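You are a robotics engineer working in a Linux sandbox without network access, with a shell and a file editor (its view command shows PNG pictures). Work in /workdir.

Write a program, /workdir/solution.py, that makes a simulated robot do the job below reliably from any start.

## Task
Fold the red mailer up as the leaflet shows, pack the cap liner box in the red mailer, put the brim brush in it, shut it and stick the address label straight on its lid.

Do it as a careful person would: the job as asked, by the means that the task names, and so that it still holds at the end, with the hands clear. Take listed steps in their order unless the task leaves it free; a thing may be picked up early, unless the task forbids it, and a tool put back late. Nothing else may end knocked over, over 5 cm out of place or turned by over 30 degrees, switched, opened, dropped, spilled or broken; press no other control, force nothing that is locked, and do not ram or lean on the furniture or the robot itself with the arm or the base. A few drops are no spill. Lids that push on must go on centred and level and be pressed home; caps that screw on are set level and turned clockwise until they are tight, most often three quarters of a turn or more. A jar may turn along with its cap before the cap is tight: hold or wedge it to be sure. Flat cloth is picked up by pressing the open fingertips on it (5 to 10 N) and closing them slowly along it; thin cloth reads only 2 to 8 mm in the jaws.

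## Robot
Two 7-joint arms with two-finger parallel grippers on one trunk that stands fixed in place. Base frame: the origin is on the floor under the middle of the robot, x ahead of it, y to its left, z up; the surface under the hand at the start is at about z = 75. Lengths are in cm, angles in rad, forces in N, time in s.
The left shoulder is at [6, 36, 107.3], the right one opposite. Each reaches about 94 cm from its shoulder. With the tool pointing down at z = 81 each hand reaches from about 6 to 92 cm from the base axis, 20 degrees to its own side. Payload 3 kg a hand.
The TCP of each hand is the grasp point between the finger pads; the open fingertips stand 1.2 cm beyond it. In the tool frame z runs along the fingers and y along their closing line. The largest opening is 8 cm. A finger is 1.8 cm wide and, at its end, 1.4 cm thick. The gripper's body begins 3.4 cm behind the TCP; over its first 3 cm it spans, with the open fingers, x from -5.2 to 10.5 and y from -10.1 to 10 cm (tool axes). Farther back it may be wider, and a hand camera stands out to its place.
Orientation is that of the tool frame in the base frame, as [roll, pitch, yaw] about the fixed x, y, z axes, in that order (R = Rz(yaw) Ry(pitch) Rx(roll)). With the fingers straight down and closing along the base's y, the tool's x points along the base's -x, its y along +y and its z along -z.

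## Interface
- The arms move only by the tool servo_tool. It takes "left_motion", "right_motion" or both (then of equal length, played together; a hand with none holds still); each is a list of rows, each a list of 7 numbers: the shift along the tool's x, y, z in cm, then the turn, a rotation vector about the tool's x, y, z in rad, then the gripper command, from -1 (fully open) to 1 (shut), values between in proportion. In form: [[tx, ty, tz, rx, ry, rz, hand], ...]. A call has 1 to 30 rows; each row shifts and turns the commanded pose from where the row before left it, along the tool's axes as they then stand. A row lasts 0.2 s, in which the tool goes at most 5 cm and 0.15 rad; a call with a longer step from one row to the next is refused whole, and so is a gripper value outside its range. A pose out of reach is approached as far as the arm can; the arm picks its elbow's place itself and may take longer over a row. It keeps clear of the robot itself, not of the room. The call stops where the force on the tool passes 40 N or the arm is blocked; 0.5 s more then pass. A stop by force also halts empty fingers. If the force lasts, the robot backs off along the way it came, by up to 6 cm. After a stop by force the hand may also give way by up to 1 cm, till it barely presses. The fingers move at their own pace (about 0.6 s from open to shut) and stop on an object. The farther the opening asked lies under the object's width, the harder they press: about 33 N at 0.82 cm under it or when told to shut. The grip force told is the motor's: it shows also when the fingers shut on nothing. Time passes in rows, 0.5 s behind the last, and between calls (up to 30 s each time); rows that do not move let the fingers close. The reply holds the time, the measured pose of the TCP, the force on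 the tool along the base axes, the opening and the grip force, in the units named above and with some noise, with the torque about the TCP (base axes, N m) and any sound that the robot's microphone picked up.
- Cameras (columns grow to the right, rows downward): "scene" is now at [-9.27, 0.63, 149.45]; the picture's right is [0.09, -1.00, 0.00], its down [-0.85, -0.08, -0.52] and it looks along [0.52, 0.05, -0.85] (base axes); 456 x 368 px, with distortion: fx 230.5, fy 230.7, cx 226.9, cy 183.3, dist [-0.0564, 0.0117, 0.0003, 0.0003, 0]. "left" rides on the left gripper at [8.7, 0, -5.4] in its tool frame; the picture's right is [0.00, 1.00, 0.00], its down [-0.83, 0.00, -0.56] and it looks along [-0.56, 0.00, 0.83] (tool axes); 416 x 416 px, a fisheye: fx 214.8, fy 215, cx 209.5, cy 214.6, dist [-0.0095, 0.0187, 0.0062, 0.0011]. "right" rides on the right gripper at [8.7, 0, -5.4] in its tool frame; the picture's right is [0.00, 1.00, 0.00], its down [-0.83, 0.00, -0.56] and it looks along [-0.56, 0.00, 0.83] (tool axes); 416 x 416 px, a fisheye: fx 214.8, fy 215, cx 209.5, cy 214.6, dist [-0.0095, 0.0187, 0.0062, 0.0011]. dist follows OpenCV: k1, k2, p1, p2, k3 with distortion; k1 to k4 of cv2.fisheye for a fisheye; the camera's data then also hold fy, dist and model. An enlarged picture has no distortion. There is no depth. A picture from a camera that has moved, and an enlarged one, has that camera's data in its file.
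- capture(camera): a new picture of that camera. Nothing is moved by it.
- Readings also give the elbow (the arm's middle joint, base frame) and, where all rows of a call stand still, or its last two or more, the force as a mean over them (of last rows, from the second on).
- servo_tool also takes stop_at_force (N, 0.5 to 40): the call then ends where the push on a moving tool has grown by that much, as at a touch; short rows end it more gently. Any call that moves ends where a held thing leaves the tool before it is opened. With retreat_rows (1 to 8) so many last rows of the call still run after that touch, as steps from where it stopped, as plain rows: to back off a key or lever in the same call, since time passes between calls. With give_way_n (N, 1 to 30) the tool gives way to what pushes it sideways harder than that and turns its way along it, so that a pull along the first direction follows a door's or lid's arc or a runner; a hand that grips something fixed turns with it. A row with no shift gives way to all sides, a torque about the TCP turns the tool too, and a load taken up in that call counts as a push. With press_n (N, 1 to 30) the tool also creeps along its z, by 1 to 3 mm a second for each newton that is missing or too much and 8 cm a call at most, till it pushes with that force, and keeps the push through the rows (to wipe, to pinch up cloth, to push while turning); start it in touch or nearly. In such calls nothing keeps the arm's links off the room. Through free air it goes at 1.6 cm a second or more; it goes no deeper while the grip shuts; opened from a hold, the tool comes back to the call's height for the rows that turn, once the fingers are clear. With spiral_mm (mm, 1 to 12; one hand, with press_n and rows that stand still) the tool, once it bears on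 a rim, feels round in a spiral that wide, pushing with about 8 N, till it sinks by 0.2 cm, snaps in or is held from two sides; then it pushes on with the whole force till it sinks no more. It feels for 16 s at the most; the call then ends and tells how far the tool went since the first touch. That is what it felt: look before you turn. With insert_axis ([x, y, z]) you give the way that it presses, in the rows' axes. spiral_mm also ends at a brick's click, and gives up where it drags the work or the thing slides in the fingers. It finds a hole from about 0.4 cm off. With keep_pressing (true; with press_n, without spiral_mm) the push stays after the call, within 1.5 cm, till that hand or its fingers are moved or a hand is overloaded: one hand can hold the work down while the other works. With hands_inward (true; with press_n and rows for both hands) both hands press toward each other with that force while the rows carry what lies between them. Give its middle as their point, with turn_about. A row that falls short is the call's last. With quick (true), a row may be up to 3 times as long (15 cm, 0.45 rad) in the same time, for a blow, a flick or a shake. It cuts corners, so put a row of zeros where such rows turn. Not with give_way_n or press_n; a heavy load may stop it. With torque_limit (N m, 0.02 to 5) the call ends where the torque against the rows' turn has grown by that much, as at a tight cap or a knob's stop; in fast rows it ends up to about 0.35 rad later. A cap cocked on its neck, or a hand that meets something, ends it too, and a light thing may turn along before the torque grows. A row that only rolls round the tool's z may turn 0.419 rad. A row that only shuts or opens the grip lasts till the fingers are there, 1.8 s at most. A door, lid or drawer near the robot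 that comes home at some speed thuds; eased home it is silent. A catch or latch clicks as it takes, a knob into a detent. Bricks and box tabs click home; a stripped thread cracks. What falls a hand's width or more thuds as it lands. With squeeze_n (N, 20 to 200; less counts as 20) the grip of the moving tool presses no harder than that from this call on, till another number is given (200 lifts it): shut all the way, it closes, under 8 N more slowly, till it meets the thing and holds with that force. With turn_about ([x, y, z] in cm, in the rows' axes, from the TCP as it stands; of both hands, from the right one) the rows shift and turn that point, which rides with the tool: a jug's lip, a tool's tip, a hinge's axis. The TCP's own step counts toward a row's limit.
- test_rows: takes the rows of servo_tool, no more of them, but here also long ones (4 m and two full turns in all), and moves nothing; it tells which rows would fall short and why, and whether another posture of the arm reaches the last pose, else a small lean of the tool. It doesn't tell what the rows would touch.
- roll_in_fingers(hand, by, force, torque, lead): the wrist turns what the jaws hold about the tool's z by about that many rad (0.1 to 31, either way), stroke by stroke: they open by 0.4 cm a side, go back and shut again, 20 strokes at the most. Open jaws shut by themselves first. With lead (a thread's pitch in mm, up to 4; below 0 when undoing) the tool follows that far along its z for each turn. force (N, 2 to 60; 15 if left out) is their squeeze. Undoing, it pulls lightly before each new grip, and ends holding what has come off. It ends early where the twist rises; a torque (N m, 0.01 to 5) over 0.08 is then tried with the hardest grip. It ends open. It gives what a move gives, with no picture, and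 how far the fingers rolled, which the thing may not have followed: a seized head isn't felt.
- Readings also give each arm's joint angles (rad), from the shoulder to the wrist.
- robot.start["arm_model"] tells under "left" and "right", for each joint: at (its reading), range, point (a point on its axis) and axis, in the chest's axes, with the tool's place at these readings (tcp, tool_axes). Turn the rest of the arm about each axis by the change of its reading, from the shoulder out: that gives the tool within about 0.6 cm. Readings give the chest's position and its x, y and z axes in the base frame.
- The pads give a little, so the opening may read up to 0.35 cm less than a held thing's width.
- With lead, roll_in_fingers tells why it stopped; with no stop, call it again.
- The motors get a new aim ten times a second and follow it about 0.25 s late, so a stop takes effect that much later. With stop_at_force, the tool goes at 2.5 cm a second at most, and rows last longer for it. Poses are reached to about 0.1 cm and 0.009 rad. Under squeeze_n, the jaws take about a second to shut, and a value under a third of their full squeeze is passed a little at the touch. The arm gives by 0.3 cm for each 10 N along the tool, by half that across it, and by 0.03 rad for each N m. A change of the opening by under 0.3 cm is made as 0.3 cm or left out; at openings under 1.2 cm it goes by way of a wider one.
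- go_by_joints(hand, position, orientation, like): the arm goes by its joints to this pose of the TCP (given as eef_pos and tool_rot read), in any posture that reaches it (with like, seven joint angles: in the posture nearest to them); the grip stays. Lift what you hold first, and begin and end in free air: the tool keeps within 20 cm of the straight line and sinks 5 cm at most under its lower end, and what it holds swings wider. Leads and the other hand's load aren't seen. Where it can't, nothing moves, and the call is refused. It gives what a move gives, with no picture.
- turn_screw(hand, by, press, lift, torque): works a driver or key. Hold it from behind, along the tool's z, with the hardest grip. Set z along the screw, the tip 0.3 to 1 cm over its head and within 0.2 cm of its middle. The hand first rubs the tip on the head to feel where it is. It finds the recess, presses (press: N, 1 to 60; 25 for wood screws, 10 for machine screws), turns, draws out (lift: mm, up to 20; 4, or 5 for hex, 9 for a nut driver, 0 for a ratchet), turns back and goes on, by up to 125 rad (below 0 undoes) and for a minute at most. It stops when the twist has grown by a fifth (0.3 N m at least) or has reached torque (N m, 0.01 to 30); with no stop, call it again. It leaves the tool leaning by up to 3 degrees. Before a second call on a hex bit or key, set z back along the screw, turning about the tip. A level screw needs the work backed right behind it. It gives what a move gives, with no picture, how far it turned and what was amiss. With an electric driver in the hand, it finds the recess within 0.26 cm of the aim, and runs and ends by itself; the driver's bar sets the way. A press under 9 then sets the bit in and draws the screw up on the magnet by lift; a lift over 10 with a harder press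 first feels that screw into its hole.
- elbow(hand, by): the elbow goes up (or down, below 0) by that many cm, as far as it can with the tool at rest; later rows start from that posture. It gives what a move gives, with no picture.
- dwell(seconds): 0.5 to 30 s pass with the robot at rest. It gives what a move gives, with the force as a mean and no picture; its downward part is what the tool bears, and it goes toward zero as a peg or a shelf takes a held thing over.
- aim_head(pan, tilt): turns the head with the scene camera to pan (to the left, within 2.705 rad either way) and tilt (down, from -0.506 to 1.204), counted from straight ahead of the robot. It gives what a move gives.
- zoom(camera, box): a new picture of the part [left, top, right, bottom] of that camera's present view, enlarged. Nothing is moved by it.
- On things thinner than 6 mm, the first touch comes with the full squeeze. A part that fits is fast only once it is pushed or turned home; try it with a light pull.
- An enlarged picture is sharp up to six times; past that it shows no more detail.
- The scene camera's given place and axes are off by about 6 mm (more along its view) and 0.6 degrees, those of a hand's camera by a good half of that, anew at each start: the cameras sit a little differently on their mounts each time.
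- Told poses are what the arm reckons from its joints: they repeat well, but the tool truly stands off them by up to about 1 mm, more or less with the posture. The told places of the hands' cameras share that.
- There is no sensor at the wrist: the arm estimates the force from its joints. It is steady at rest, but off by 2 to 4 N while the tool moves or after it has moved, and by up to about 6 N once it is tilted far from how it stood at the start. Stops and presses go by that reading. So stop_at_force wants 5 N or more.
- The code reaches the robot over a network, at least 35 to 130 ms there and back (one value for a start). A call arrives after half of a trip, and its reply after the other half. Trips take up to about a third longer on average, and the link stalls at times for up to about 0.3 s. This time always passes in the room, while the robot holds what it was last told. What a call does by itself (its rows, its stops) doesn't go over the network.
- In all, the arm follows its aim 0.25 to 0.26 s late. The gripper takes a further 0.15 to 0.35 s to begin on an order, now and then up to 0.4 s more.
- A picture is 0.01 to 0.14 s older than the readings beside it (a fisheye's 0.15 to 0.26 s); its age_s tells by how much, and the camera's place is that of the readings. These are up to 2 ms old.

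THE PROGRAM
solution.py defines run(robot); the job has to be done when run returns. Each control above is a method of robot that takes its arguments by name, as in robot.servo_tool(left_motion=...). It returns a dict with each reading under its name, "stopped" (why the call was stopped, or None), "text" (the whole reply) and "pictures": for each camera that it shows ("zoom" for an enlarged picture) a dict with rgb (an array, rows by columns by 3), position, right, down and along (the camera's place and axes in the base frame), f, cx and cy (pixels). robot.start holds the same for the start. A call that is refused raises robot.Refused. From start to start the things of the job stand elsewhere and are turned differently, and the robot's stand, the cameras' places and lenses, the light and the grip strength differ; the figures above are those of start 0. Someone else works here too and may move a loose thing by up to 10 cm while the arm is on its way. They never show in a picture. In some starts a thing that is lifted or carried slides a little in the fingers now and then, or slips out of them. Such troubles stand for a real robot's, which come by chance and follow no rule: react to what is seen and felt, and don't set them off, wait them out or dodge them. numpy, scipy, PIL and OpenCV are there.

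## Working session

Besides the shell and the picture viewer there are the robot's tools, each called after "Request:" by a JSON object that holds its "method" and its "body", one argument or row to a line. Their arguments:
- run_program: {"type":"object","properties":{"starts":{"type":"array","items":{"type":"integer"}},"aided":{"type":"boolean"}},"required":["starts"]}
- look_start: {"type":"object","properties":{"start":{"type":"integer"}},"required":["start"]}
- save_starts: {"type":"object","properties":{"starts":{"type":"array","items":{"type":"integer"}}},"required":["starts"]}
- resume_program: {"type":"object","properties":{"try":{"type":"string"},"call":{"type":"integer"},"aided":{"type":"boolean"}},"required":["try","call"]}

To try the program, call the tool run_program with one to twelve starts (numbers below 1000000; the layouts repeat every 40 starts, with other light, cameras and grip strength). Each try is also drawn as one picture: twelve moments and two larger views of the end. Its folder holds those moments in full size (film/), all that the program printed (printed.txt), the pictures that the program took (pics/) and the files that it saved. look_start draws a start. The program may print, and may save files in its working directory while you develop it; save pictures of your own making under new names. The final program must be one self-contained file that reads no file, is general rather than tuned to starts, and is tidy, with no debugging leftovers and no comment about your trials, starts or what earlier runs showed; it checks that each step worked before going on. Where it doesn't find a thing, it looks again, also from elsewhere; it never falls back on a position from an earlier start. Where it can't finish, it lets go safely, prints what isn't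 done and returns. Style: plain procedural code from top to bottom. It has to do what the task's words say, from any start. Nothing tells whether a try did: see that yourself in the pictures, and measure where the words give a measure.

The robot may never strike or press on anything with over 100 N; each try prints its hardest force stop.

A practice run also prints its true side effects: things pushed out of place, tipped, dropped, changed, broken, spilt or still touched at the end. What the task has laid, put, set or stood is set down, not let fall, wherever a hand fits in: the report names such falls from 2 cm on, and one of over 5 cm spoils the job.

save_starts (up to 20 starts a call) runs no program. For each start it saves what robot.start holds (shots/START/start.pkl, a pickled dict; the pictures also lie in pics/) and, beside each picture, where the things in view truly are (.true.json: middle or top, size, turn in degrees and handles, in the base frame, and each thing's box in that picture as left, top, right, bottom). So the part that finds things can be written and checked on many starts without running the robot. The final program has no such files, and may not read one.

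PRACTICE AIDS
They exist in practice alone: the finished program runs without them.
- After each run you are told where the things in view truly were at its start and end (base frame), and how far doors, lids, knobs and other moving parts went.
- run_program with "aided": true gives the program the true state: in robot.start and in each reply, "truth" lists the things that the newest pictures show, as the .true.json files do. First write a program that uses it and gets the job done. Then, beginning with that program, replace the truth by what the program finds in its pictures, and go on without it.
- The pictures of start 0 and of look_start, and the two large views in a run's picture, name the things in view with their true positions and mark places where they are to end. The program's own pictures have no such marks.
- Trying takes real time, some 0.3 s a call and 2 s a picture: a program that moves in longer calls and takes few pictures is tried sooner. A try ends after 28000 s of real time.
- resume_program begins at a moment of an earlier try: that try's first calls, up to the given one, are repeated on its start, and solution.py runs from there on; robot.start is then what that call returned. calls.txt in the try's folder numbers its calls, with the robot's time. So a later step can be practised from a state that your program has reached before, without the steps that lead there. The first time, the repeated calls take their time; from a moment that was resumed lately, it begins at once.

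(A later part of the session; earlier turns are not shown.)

```bash
cd /workdir; ls; ls dev; cat dev/lib.py; cat mk last dr
```

```text
__pycache__
dev
last
m.png
pics
runs
shots
shots.jpg
solution.py
start0
dr
dry.py
e1.py
e2.py
e3.py
e4.py
e5.py
e6.py
e7.py
geo.py
lay0.png
lay1.png
lib.py
mk
ortho.png
reach.py
survey.py
v1.py
v2.py
v3.py
import time
import cv2
import numpy as np
from scipy.spatial.transform import Rotation as Rot
from PIL import Image

S = {}
SIDES = ("left", "right")

def unit(v):
    v = np.asarray(v, float)
    return v / np.linalg.norm(v)

def rot(axis, deg):
    return Rot.from_rotvec(unit(axis) * np.radians(deg)).as_matrix()

def pose(p, R):
    T = np.eye(4); T[:3, :3] = R; T[:3, 3] = p
    return T

def axes(z, y):
    z = unit(z); y = np.asarray(y, float); y = unit(y - z * (y @ z))
    return np.column_stack([np.cross(y, z), y, z])

def note(r):
    S["last"] = r
    for h in SIDES:
        if h + "_eef_pos" in r:
            S[h] = pose(r[h + "_eef_pos"], Rot.from_euler("xyz", r[h + "_tool_rot"]).as_matrix())
    for t in r.get("truth", []) or []:
        S.setdefault("truth", {})[t["name"]] = t
    return r

def begin(robot):
    S["robot"] = robot
    note(robot.start)
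    S["cmd"] = {h: S[h].copy() for h in SIDES}
    S["grip"] = {h: float(np.clip(1 - robot.start[h + "_width"] / 4, -1, 1)) for h in SIDES}

def between(A, B, s):
    w = Rot.from_matrix(A[:3, :3].T @ B[:3, :3]).as_rotvec()
    return pose(A[:3, 3] + s * (B[:3, 3] - A[:3, 3]), A[:3, :3] @ Rot.from_rotvec(w * s).as_matrix())

def gap(A, B):
    return np.linalg.norm(A[:3, 3] - B[:3, 3]), Rot.from_matrix(A[:3, :3].T @ B[:3, :3]).magnitude()

def row(A, B, g):
    D = np.linalg.inv(A) @ B
    return [*map(float, D[:3, 3]), *map(float, Rot.from_matrix(D[:3, :3]).as_rotvec()), float(g)]

def move(left=None, right=None, step=3.0, turn=0.13, lgrip=None, rgrip=None, **kw):
    """ways: a pose, or a list of poses or (pose, opening) pairs"""
    ways = {}
    for h, w, g in (("left", left, lgrip), ("right", right, rgrip)):
        if g is not None:
            S["grip"][h] = 1 - g / 4
            if w is None: w = S["cmd"][h]
        if w is not None:
            w = w if isinstance(w, list) else [w]
            ways[h] = []; g = S["grip"][h]
            for p in w:
                if isinstance(p, tuple): p, g = p[0], 1 - p[1] / 4
                ways[h].append((p, g))
    n = max(len(w) for w in ways.values())
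    at = {h: (S['cmd'][h], S['grip'][h]) for h in ways}
    track = {h: [] for h in ways}
    for i in range(n):
        to = {h: w[min(i, len(w) - 1)] for h, w in ways.items()}
        k = max(max(int(np.ceil(max(gap(at[h][0], to[h][0])[0] / step, gap(at[h][0], to[h][0])[1] / turn) - 1e-6)) for h in ways), 1)
        for h in ways:
            track[h] += [(between(at[h][0], to[h][0], (j + 1) / k), at[h][1] + (to[h][1] - at[h][1]) * (j + 1) / k) for j in range(k)]
        at = to
    total = len(next(iter(track.values())))
    for i in range(0, total, 30):
        args = {}
        for h in ways:
            seq = [(S['cmd'][h], 0)] + track[h][i:i + 30]
            S['cmd'][h], S['grip'][h] = seq[-1]
            args[h + "_motion"] = [row(a[0], b[0], np.clip(b[1], -1, 1)) for a, b in zip(seq, seq[1:])]
        r = note(S["robot"].servo_tool(**args, **kw))
        for h in ways:
            odd = [k for k in r if k.startswith(h + " hand")]
            for k in odd: say("  !!", k, r[k][:90])
            if r["stopped"] or odd or "press_n" in kw or "give_way_n" in kw:
                S["cmd"][h] = S[h].copy()
        if r["stopped"]:
            say("  stopped:", r["stopped"][:75])
            break
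    return r

def jump(h, T, like=None):
    kw = {} if like is None else {"like": list(map(float, like))}
    r = note(S["robot"].go_by_joints(hand=h, position=T[:3, 3].tolist(), orientation=Rot.from_matrix(T[:3, :3]).as_euler("xyz").tolist(), **kw))
    S["cmd"][h] = T.copy()
    return r

def snap(cam, box=None):
    if box is None:
        return note(S["robot"].capture(camera=cam))["pictures"][cam]
    return note(S["robot"].zoom(camera=cam, box=[int(b) for b in box]))["pictures"]["zoom"]

def project(pic, P):
    P = np.asarray(P, float) - np.asarray(pic["position"])
    x, y, z = P @ np.asarray(pic["right"]), P @ np.asarray(pic["down"]), P @ np.asarray(pic["along"])
    if pic.get("model") == "fisheye":
        r = np.hypot(x, y) + 1e-9
        t = np.arctan2(r, z); k = pic["dist"]
        d = t * (1 + k[0] * t**2 + k[1] * t**4 + k[2] * t**6 + k[3] * t**8)
        u, v = d * x / r, d * y / r
    else:
        z = np.maximum(z, 1e-3)
        u, v = x / z, y / z
        if "dist" in pic:
            k1, k2, p1, p2, k3 = pic["dist"]
            q = np.minimum(u * u + v * v, 4)
            s = 1 + k1 * q + k2 * q * q + k3 * q**3
            u, v = u * s + 2 * p1 * u * v + p2 * (q + 2 * u * u), v * s + p1 * (q + 2 * v * v) + 2 * p2 * u * v
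    return np.stack([pic["f"] * u + pic["cx"], pic.get("fy", pic["f"]) * v + pic["cy"]], -1)

def flat(pic, F, x0, x1, y0, y1, res, z=0.0):
    X, Y = np.meshgrid(np.arange(x0, x1, res), np.arange(y1, y0, -res))
    P = np.stack([X, Y, np.full_like(X, z)], -1) @ F[:3, :3].T + F[:3, 3]
    uv = project(pic, P).astype(np.float32)
    return cv2.remap(np.ascontiguousarray(pic["rgb"]), uv[..., 0], uv[..., 1], cv2.INTER_LINEAR)

def zoom_at(cam, pic, P, half):
    u, v = project(pic, P)
    H, W = pic["rgb"].shape[:2]
    u = np.clip(u, half, W - half); v = np.clip(v, half, H - half)
    return snap(cam, [u - half, v - half, u + half, v + half])

def true_frame():
    m = S["truth"]["red mailer"]
    return pose([m["centre"][0], m["centre"][1], 75.0], rot([0, 0, 1], m["yaw"]))

DOWN = axes([0, 0, -1], [0, 1, 0])
def save(name, im):
    Image.fromarray(np.ascontiguousarray(im)).save(name)
def fmt(v, n=2):
    return np.round(np.asarray(v, float), n).tolist()

SHORT = {"front wall":"F","back wall":"B","lid":"lid","tuck flap":"tuck","left lid wing":"Lw","right lid wing":"Rw",
 "left front ear":"LFe","right front ear":"RFe","left back ear":"LBe","right back ear":"RBe","left outer wall":"Lo","left wall top":"Lt",
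 "left inner wall":"Li","right outer wall":"Ro","right wall top":"Rt","right inner wall":"Ri"}
def angles():
    t = {x["name"]: x for x in S["last"].get("truth", []) or []}
    s = " ".join(f"{v}={t['red mailer '+k]['now']:.0f}" for k, v in SHORT.items() if "red mailer " + k in t and abs(t['red mailer '+k]['now'])>=0.5)
    m = t.get("red mailer")
    return (f"@{m['centre']} {m['yaw']} t{m.get('tilt')} " if m else "") + s
def log(tag, hands=SIDES):
    r = S["last"]; Fi = np.linalg.inv(S["F"])
    s = f"[{tag}] t={r.get('time')} "
    for h in hands:
        if h + "_eef_pos" in r:
            tip = Fi @ S[h] @ [0, 0, 1.2, 1]
            s += f"{h[0].upper()} tip{fmt(tip[:3])} f{fmt(Fi[:3,:3] @ r[h + '_wrist_force'],1)} w{r[h+'_width']} "+(f"q{fmt(r[h+'_joint angles'],1)} " if S.get('q') and h+'_joint angles' in r else '')
    for k in r:
        if "reach" in k or "sound" in k or "heard" in k: s += f" <{k}: {r[k]}>"
    say(s + angles())
FILM = []
def shot(tag, P=(0, 3, 3), half=32, cam="scene"):
    if cam == "scene" and "scenepic" in S: pic = S["scenepic"]
    else:
        pic = snap(cam)
        if cam == "scene": S["scenepic"] = pic
    z = zoom_at(cam, pic, (S["F"] @ [*P, 1])[:3], half) if half else pic
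    im = cv2.resize(np.ascontiguousarray(z["rgb"]), (456, 373))
    im = np.clip(im * (110 / np.median(im)), 0, 255).astype(np.uint8)
    cv2.putText(im, tag, (4, 16), 0, 0.55, (255, 255, 0), 1, cv2.LINE_AA)
    FILM.append(im)
    say(f"   shot {tag}: {angles()}")
    n = min(4, len(FILM)); ims = FILM + [np.zeros_like(im)] * (-len(FILM) % n)
    save("shots.jpg", np.vstack([np.hstack(ims[i:i + n]) for i in range(0, len(ims), n)]))
def tool(tip, z, y):
    """tool pose from the fingertips' place and the tool axes in the mailer's frame"""
    R = axes(z, y)
    return S["F"] @ pose(np.asarray(tip, float) - 1.2 * R[:, 2], R)

def say(*a):
    with open("log.txt", "a") as f: print(*a, file=f)
def hold(h, n=8):
    r = move(**{h: [S["cmd"][h]] * 6}, press_n=n, keep_pressing=True)
    return r
def C(h): return S["cmd"][h]
def low(R):
    """how far the shut fingers' lowest corner lies below the middle of their tips (R: tool axes, z up)"""
    return 0.75 * abs(R[2, 0]) + 1.35 * abs(R[2, 1])
def ang(n): return S['truth']['red mailer '+n]['now']
def press_pose(x,y,z,ya,depth,w=0):
    R=axes(z,ya); l=0.75*abs(R[2,0])+(w/2+1.35)*abs(R[2,1])
    return tool([x,y,0.3+l-depth],z,ya)
def sind(a): return np.sin(np.radians(a))
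def cosd(a): return np.cos(np.radians(a))
def up(T,d):
    T=T.copy(); T[2,3]+=d; return T
def along(T,d):
    T=T.copy(); T[:3,3]+=d*T[:3,2]; return T
def shift(T,v):
    T=T.copy(); T[:3,3]+=S['F'][:3,:3]@np.array(v,float); return T
def lift_off(h,d=8):
    move(**{h:[up(C(h),0.4),up(C(h),0.9),up(C(h),1.8),up(C(h),d)]})
def drag_to(h,x,y):
    F0=true_frame(); F1=pose([x,y,75],rot([0,0,1],-90))
    S['F']=F0; P=lambda d: press_pose(0,3,[0,0,-1],[-1,0,0],d)
    move(**{h:[P(-8),P(-0.7)]}); move(**{h:[P(0.2)]},step=0.3); move(**{h:[C(h)]*2},press_n=15); log('drag0',[h])
    T=C(h).copy(); S['F']=F1; G=P(0); G[2,3]=T[2,3]; move(**{h:G},step=0.6,turn=0.05,press_n=15); log('drag1',[h])
    lift_off(h)
def W(a,r,x,off=0,t=None):  # tool along a front wall at angle a, tips r from the hinge; camera to the right
    t=90-a if t is None else t
    zz=np.array([0,sind(t),-cosd(t)]); u=np.array([0,cosd(t),sind(t)])
    return tool(np.array([x,-4.9-r*cosd(a),0.15+r*sind(a)])+off*u,zz,-u)
def crease(a0,top,r,x):
    def Q(a,t,w): return W(a,r,x,0,t),w
    way=[(W(a,r,x),0) for a in np.linspace(a0,125,8)]
    for s in np.linspace(0,1,8)[1:]:
        a=125+(top-125)*s; t=-35+30*s; g=a-90+t
        w=0.5+(6.1-r)*sind(g)+1.0*s
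        T=shift(W(a,r,x,w/2,t),0.15*np.array([0,-sind(a),-cosd(a)]))
        way.append((T,w))
    move(right=way+[way[-1]]*5,step=1); log(f'crease{top}',['right'])
    out=[(shift(W(a,r+(top-a)*0.03,x,w/2+0.5,-5),0.15*np.array([0,-sind(a),-cosd(a)])),w+1) for a in np.linspace(top,top-50,6)]
    move(right=out+[up(out[-1][0],5)],step=0.7); log('rel',['right'])
def repinch(r,x):
    S['F']=true_frame(); a=ang('front wall')
    move(right=[W(a,8.5,x),W(a,r,x)],rgrip=3); move(right=[C('right')]*2,rgrip=0); log('pinch',['right'])
    return a
#!/bin/bash
d=$(ls -d /workdir/runs/* | tail -${1:-1} | head -1); echo $d; cat $d/log.txt; cp $d/shots.jpg /workdir/shots.jpg 2>/dev/null; date +%Tcat: mk: No such file or directory
cat: dr: No such file or directory
```

```bash
cd /workdir; cat dev/e6.py; echo -------; cat dev/e7.py; echo ------; cat dev/geo.py
```

```text
def front():
    S['F']=true_frame()
    H=lambda d: press_pose(-6.0,4.3,[0.3,0,-1],[0,1,0],d)
    def at(a):
        w=np.interp(a,[0,30,60],[5.6,3.6,1.6])
        return along(W(a,6.1,4.5,w/2-0.15,30),np.interp(a,[30,60],[2.0,2.5])),w
    out=shift(at(0)[0],[0,-2.5,0])
    move(right=up(out,8),left=H(-8),lgrip=8,rgrip=5.6)
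    move(right=[out,at(-3)],left=[H(-0.7)])
    move(left=[H(0.7)],step=0.3); log('hold')
    move(right=[at(b) for b in range(0,66,5)],step=1); log('to65')
    move(right=[W(62,3.6,4.5)]*3,rgrip=0); log('pinch')
    lift_off('left'); move(left=tool([-18,3,14],[0.25,0,-1],[0,1,0])); log('free')
def run(robot):
    begin(robot)
    drag_to('left',46.4,14)
    front()
    prev=60
    for a in (90,110,130):
        move(right=[W(b,3.6,4.5) for b in range(prev,a+1,5)],step=1); log(f'to{a}',['right'])
        prev=int(0.75*(a-16)/5)*5+5
        move(right=[W(b,3.6,4.5) for b in range(a,prev-1,-5)],step=1); log('back',['right'])
        move(right=[C('right')]*2,rgrip=4); log('open',['right'])
        if a<130: move(right=[C('right')]*2,rgrip=0)
    note(robot.dwell(seconds=8)); log('dwell')
-------
def run(robot):
    begin(robot); S['grip']['right']=1
    S['F']=pose([47.9,14.1,75],rot([0,0,1],-90))
    crease(65,145,3.6,4.5)
    a=repinch(4.2,4.5)
    crease(a,165,4.2,4.5)
    for b in (75,60,45):
        a=repinch(4.2,4.5)
        move(right=[W(c,4.2,4.5) for c in np.linspace(a,b,6)]+[W(b,4.2,4.5)]*5,step=1); log(f'back{b}',['right'])
        move(right=[W(c,4.2,4.5) for c in np.linspace(b,a-8,6)],step=1)
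        move(right=[C('right')]*2,rgrip=5);  move(right=along(C('right'),-4)); log('open',['right'])
------
from lib import *
import pickle
AM=pickle.load(open('/workdir/shots/0/start.pkl','rb'))['arm_model']
CH=np.array([0,0,107.3])
def rodr(a,t):
    K=np.array([[0,-a[2],a[1]],[a[2],0,-a[0]],[-a[1],a[0],0]]); return np.eye(3)+np.sin(t)*K+(1-np.cos(t))*K@K
def fk(h,q):
    m=AM[h]; R=np.eye(3); t=np.zeros(3); P=[];A=[]
    for i in range(7):
        a=unit(m['axis'][i]); p=np.array(m['point'][i])+CH
        P.append(R@p+t); A.append(R@a)
        Q=rodr(a,q[i]-m['at'][i]); t=t+R@(p-Q@p); R=R@Q
    Ra=np.array(m['tool_axes']).T
    return pose(R@(np.array(m['tcp'])+CH)+t,R@Ra),np.array(P),np.array(A)
def ik(h,T,q0=None,it=120):
    m=AM[h]; lim=np.array(m['range']); q=np.array(m['at'] if q0 is None else q0,float)
    for k in range(it):
        X,P,A=fk(h,q)
        e=np.r_[(T[:3,3]-X[:3,3])/50,Rot.from_matrix(T[:3,:3]@X[:3,:3].T).as_rotvec()]
        if np.linalg.norm(e)<2e-4: break
        J=np.vstack([np.cross(A,X[:3,3]-P).T/50,A.T]); n=np.linalg.norm(e)
        if n>0.15: e*=0.15/n
        free=np.ones(7)
        for _ in range(2):
            Jf=J*free; dq=Jf.T@np.linalg.solve(Jf@Jf.T+1e-4*np.eye(6),e)
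            bad=((q+dq<lim[:,0])|(q+dq>lim[:,1]))
            if not bad.any(): break
            free[bad]=0
        q=np.clip(q+dq,lim[:,0],lim[:,1])
    X=fk(h,q)[0]
    return q,gap(X,T)
def spheres(h,q,w):
    """hand, wrist and forearm as spheres: (centre, radius, part)"""
    T,P,A=fk(h,q); out=[]
    def tl(p,r,n): out.append((*(T@[*p,1])[:3],r,n))
    for s in (-1,1):
        for x in (-0.3,0.3):
            for z,y in ((0.55,0.7),(-0.2,0.7),(-1.2,1.3),(-2.2,1.9),(-3,1.9)): tl((x,s*(w/2+y),z),0.68,0)
    for y in np.linspace(-8.6,8.6,9):
        for x in (-0.5,0.5): tl((x,y,-5.0),1.6,1)
        for x in (-1,1): tl((x,y*0.95,-7.2),2.1,1); tl((x,y*0.9,-9.0),2.1,1)
    tl((9.4,0,-6.4),2.1,2)
    for s in np.linspace(0,1,4): tl((3+5*s,0,-10+2.5*s),0.8,2)
    for z in (-12.5,-14.5): tl((0,0,z),4.5,3)
    sg=1
    tl((5.0,5.0*(-1 if h=='right' else 1),-14.3),2.6,3)
    for z,r in ((-18,4.8),(-21,5),(-25,4.4)): tl((0,0,z),r,4)
    W=P[5]; a6=A[5]*(1 if h=='right' else -1); a5=unit(P[3]-W)
    mid=(T@[0,0,-20.7,1])[:3]
    out.append((*((W+mid)/2),5.2,4))
    for s,r in ((0,5.2),(4,5),(9,4.8)): out.append((*(W+a6*s),r,5))
    for s in (6,12,18): out.append((*(W+a5*s+a6*8),4.2,5))
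    for s in (22,28,34): out.append((*(W+a5*s+a6*1),6,5))
    return np.array(out)
def apart(a,b):
    d=np.linalg.norm(a[:,None,:3]-b[None,:,:3],axis=2)-a[:,None,3]-b[None,:,3]
    i,j=np.unravel_index(d.argmin(),d.shape); return d[i,j],int(a[i,4]),int(b[j,4])
```

```bash
cd /workdir; ls -la . runs pics | head -80; cat dev/mk dev/dr dev/dry.py; find . -name "*leaf*" | head
```

```text
.:
total 408
drwxr-xr-x  8 agent agent   4096 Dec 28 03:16 .
drwxr-xr-x 22 root  root    4096 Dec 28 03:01 ..
drwxr-xr-x  2 agent agent   4096 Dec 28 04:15 __pycache__
drwxr-xr-x  2 agent agent   4096 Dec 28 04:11 dev
-rwxr-xr-x  1 agent agent    148 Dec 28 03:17 last
-rw-r--r--  1 agent agent 318831 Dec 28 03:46 m.png
drwxr-xr-x  2 agent agent   4096 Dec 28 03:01 pics
drwxr-xr-x 25 agent agent   4096 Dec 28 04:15 runs
drwxr-xr-x 42 agent agent   4096 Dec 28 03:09 shots
-rw-r--r--  1 agent agent  47897 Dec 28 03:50 shots.jpg
-rw-r--r--  1 agent agent  10561 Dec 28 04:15 solution.py
drwxr-xr-x  3 agent agent   4096 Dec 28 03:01 start0

pics:
total 8
drwxr-xr-x 2 agent agent 4096 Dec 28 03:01 .
drwxr-xr-x 8 agent agent 4096 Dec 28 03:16 ..

runs:
total 100
drwxr-xr-x 25 agent agent 4096 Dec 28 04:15 .
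drwxr-xr-x  8 agent agent 4096 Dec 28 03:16 ..
drwxr-xr-x  4 agent agent 4096 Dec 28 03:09 003_start0
drwxr-xr-x  4 agent agent 4096 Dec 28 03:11 004_start0
drwxr-xr-x  4 agent agent 4096 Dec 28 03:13 005_start0
drwxr-xr-x  4 agent agent 4096 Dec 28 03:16 006_start12
drwxr-xr-x  4 agent agent 4096 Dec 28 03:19 007_start12
drwxr-xr-x  4 agent agent 4096 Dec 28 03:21 008_start12
drwxr-xr-x  4 agent agent 4096 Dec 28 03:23 009_start12
drwxr-xr-x  4 agent agent 4096 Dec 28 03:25 010_start12
drwxr-xr-x  4 agent agent 4096 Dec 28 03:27 011_start12
drwxr-xr-x  4 agent agent 4096 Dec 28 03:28 012_start12
drwxr-xr-x  4 agent agent 4096 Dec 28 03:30 013_start12
drwxr-xr-x  4 agent agent 4096 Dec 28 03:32 014_start12
drwxr-xr-x  4 agent agent 4096 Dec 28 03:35 015_start12
drwxr-xr-x  4 agent agent 4096 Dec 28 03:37 016_start12
drwxr-xr-x  4 agent agent 4096 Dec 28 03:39 017_start12
drwxr-xr-x  4 agent agent 4096 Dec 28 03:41 018_start12
drwxr-xr-x  4 agent agent 4096 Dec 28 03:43 019_start12
drwxr-xr-x  4 agent agent 4096 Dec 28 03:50 020_start12
drwxr-xr-x  4 agent agent 4096 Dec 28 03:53 021_start12
drwxr-xr-x  4 agent agent 4096 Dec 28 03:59 022_start12
drwxr-xr-x  4 agent agent 4096 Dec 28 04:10 023_start12
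drwxr-xr-x  3 agent agent 4096 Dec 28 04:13 024_start12
drwxr-xr-x  3 agent agent 4096 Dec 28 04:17 025_start12
#!/bin/bash
cd /workdir/dev; cat lib.py "$@" > ../solution.py; python3 -m py_compile ../solution.py
#!/bin/bash
cd /workdir/dev; python3 dry.py ${1:-12} | sed 's/np.float64//g; s/apart //; s/[(),]/ /g'| tr -s ' ' | awk '/--/{printf "%s |",$2; next}{printf " %s%s/%s/%s %s%s%s", $2,$3,$4$5,$8,$12,$13,$14}' | tr -d "'"; echo
"""kinematic dry run: reach and clearance only"""
import sys,os,json,glob,importlib.util
from geo import *
import lib
class Dry:
    class Refused(Exception): pass
    def __init__(s,n,fake=None):
        s.start=pickle.load(open(f'/workdir/shots/{n}/start.pkl','rb')); d={}
        for f in glob.glob(f'/workdir/shots/{n}/pics/*.true.json'):
            for t in json.load(open(f))['things']: d[t['name']]=t
        for t in d.values():
            if 'now' in t: t['now']=30
        s.truth=list(d.values()); s.start['truth']=s.truth
        s.q={h:np.array(s.start[h+'_joint angles']) for h in SIDES}; s.T={h:fk(h,s.q[h])[0] for h in SIDES}; s.w={h:8 for h in SIDES}; s.t=0; s.n=0
    def reply(s):
        r={'stopped':None,'time':round(s.t,1),'text':'','truth':s.truth}
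        for h in SIDES:
            r[h+'_eef_pos']=s.T[h][:3,3].tolist(); r[h+'_tool_rot']=Rot.from_matrix(s.T[h][:3,:3]).as_euler('xyz').tolist(); r[h+'_wrist_force']=[0,0,0]; r[h+'_width']=s.w[h]
        return r
    def servo_tool(s,left_motion=None,right_motion=None,**kw):
        M={'left':left_motion,'right':right_motion}; s.n+=1; worst=(99,); lo=(99,); miss=(0,); 
        for i in range(len(left_motion or right_motion)):
            for h,m in M.items():
                if m:
                    r=m[i]; s.T[h]=s.T[h]@pose(r[:3],Rot.from_rotvec(r[3:6]).as_matrix()); s.w[h]=(1-r[6])*4
                    s.q[h],e=ik(h,s.T[h],s.q[h]); miss=max(miss,(round(e[0]+e[1]*20,2),h,i))
            sp={h:spheres(h,s.q[h],s.w[h]) for h in SIDES}
            worst=min(worst,apart(sp['left'],sp['right'])+(i,)); s.t+=0.2
            for h in SIDES:
                b=sp[h][sp[h][:,4]>0]; k=(b[:,2]-b[:,3]).argmin(); lo=min(lo,(round(b[k,2]-b[k,3]-75,1),h,int(b[k,4]),i))
        s.t+=0.6
        print(f'call {s.n}: apart {worst[0]:.1f}{worst[1:]} low {lo}', 'MISS '+str(miss) if miss[0]>0.1 else '')
        return s.reply()
    def dwell(s,seconds): s.t+=seconds; return s.reply()
    def go_by_joints(s,hand,position,orientation,like=None):
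        s.T[hand]=pose(position,Rot.from_euler('xyz',orientation).as_matrix()); s.q[hand],e=ik(hand,s.T[hand],like if like else s.q[hand],400); print('jump',e); return s.reply()
if __name__=='__main__':
    sp=importlib.util.spec_from_file_location('sol','/workdir/solution.py'); m=importlib.util.module_from_spec(sp); sp.loader.exec_module(m)
    m.say=lambda *a: None; m.shot=lambda *a,**k: None
    m.log=lambda tag,*a: print('   --',tag)
    m.run(Dry(int(sys.argv[1])))
./runs/004_start0/leaf.png
```

View /workdir/start0/pics/000_scene.png

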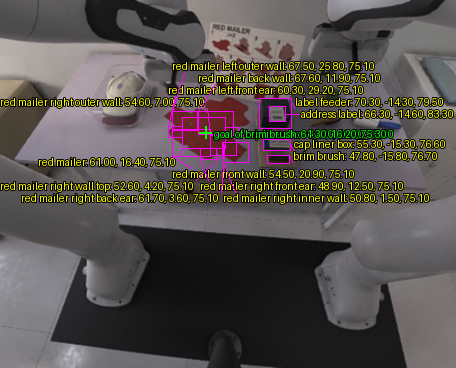

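View /workdir/runs/004_start0/leaf.png

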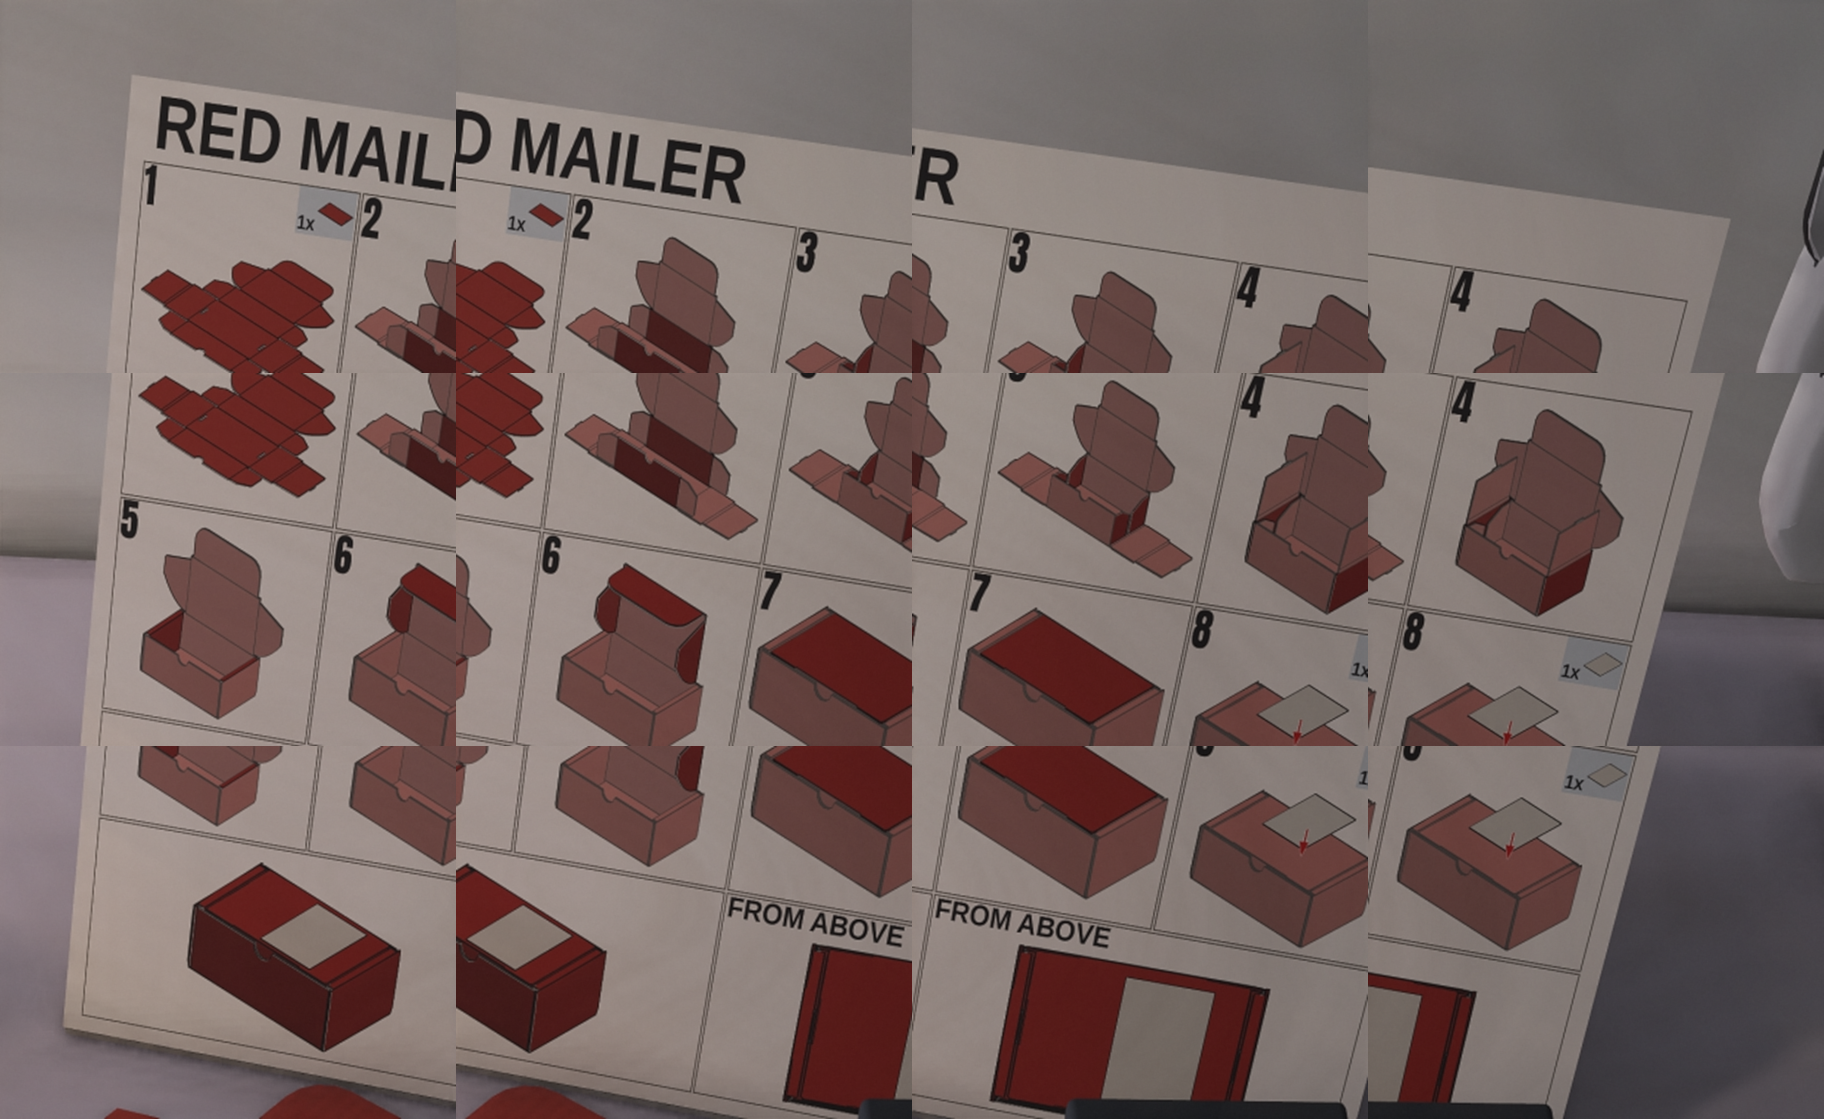

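View /workdir/dev/ortho.png

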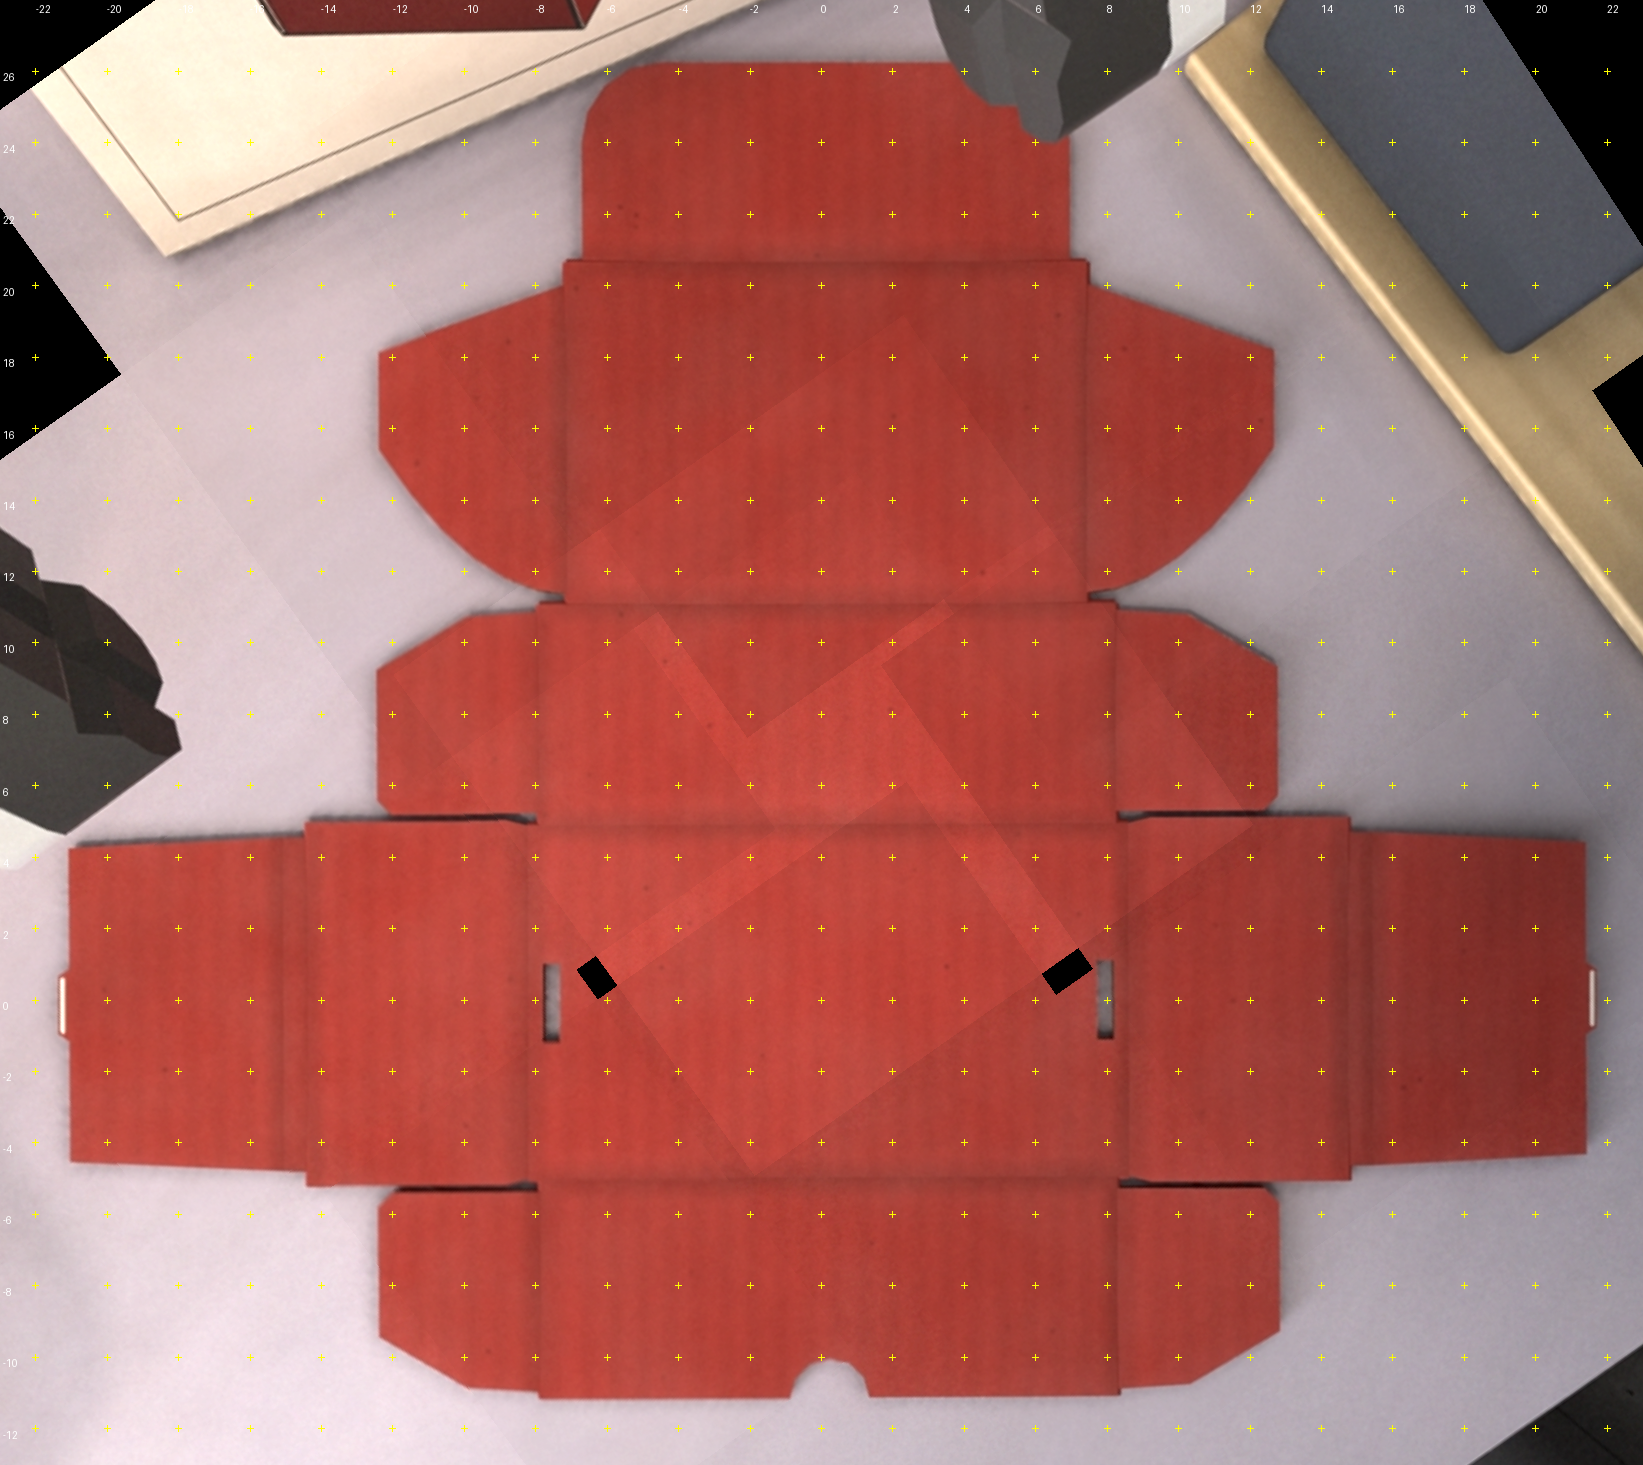

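```bash
cd /workdir; python3 -c "
import json,glob
d={}
for f in glob.glob('shots/12/pics/*.true.json'):
    j=json.load(open(f)); print(f, [k for k in j])
    for t in j['things']: d[t['name']]=t
for k,t in d.items():
    t=dict(t); t.pop('box',None); print(json.dumps(t)[:420])
"; ls runs/025_start12 runs/023_start12; cat runs/025_start12/calls.txt | head -20 | cut -c1-200
```

```text
shots/12/pics/000_scene.true.json ['time_s', 'things']
shots/12/pics/000_right.true.json ['time_s', 'things']
shots/12/pics/000_left.true.json ['time_s', 'things']
{"name": "red mailer", "centre": [54.5, 14.4, 75.1], "size": [16.6, 9.8, 0.3], "yaw": -91.0, "tilt": 0, "foot_top_z": [75.0, 75.3]}
{"name": "cap liner box", "centre": [55.7, -20.3, 76.6], "size": [10.5, 4.5, 1.7], "yaw": -74.0, "tilt": 0, "foot_top_z": [75.8, 77.5]}
{"name": "red mailer inside", "top": [54.9, 14.4, 75.3], "size": [12.2, 7.1], "yaw": -91.0}
{"name": "brim brush", "centre": [48.5, -22.3, 76.7], "size": [9.0, 3.2, 1.8], "yaw": -74.0, "tilt": 0, "foot_top_z": [75.8, 77.6]}
{"name": "address label", "centre": [66.3, -17.4, 83.3], "size": [6.0, 8.5, 0.0], "yaw": -74.0, "tilt": 0, "foot_top_z": [83.2, 83.4]}
{"name": "label feeder", "centre": [70.2, -16.3, 79.5], "size": [12.0, 11.8, 7.5], "yaw": -74.0, "tilt": 0, "foot_top_z": [75.8, 83.3]}
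{"name": "parcel board", "centre": [61.0, -18.8, 75.4], "size": [15.0, 33.0, 0.8], "yaw": -74.0, "tilt": 0, "foot_top_z": [75.0, 75.8]}
{"name": "red mailer left front ear", "centre": [46.9, 24.7, 75.1], "handles": [[47.3, 26.2, 75.1]], "moves": "turns", "axis": [1.0, -0.02, 0.0], "pivot": [46.7, 22.6, 75.1], "now": -0.0, "shut_open": [90.0, 0.0]}
{"name": "red mailer front wall", "centre": [46.6, 14.6, 75.1], "moves": "turns", "axis": [0.02, 1.0, 0.0], "pivot": [49.6, 14.5, 75.1], "now": 0.0, "shut_open": [90.0, 0.0]}
{"name": "cap brush", "centre": [70.9, -42.8, 76.6], "size": [17.5, 3.8, 3.2], "yaw": -62.0, "tilt": 0, "foot_top_z": [75.0, 78.2]}
{"name": "red mailer left outer wall", "centre": [54.8, 25.8, 75.1], "moves": "turns", "axis": [1.0, -0.02, 0.0], "pivot": [54.7, 22.7, 75.1], "now": -0.0, "shut_open": [90.0, 0.0]}
{"name": "red mailer left wall top", "centre": [54.8, 29.2, 75.1], "moves": "turns", "axis": [1.0, -0.02, 0.0], "pivot": [54.8, 28.8, 75.1], "now": -0.0, "shut_open": [90.0, 0.0]}
{"name": "red mailer left inner wall", "centre": [54.9, 32.5, 75.1], "handles": [[55.0, 34.7, 75.1]], "moves": "turns", "axis": [1.0, -0.02, 0.0], "pivot": [54.8, 29.5, 75.1], "now": -0.0, "shut_open": [90.0, 0.0]}
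{"name": "red mailer left back ear", "centre": [62.5, 24.4, 75.1], "handles": [[62.2, 25.9, 75.1]], "moves": "turns", "axis": [1.0, -0.02, 0.0], "pivot": [62.7, 22.2, 75.1], "now": 0.0, "shut_open": [90.0, 0.0]}
{"name": "red mailer right front ear", "centre": [46.5, 4.4, 75.1], "handles": [[46.8, 2.9, 75.1]], "moves": "turns", "axis": [-1.0, 0.02, 0.0], "pivot": [46.3, 6.6, 75.1], "now": -0.0, "shut_open": [90.0, 0.0]}
{"name": "red mailer back wall", "centre": [62.5, 14.2, 75.1], "moves": "turns", "axis": [-0.02, -1.0, 0.0], "pivot": [59.4, 14.3, 75.1], "now": -0.0, "shut_open": [90.0, 0.0]}
runs/023_start12:
calls.txt
film
film.png
log.txt
pics
printed.txt
solution.py

runs/025_start12:
calls.txt
film
film.png
log.txt
printed.txt
solution.py
1 3.0 s servo_tool
2 4.2 s servo_tool
3 5.1 s servo_tool
4 8.9 s servo_tool
5 10.7 s servo_tool
6 14.7 s servo_tool
7 16.2 s servo_tool
8 17.8 s servo_tool
9 21.1 s servo_tool
10 22.3 s servo_tool
11 24.1 s servo_tool
12 25.7 s servo_tool
13 31.7 s servo_tool
14 36.0 s servo_tool
15 38.0 s servo_tool
16 39.4 s servo_tool
17 45.4 s servo_tool
18 49.9 s servo_tool
19 52.1 s servo_tool
20 53.5 s servo_tool
```

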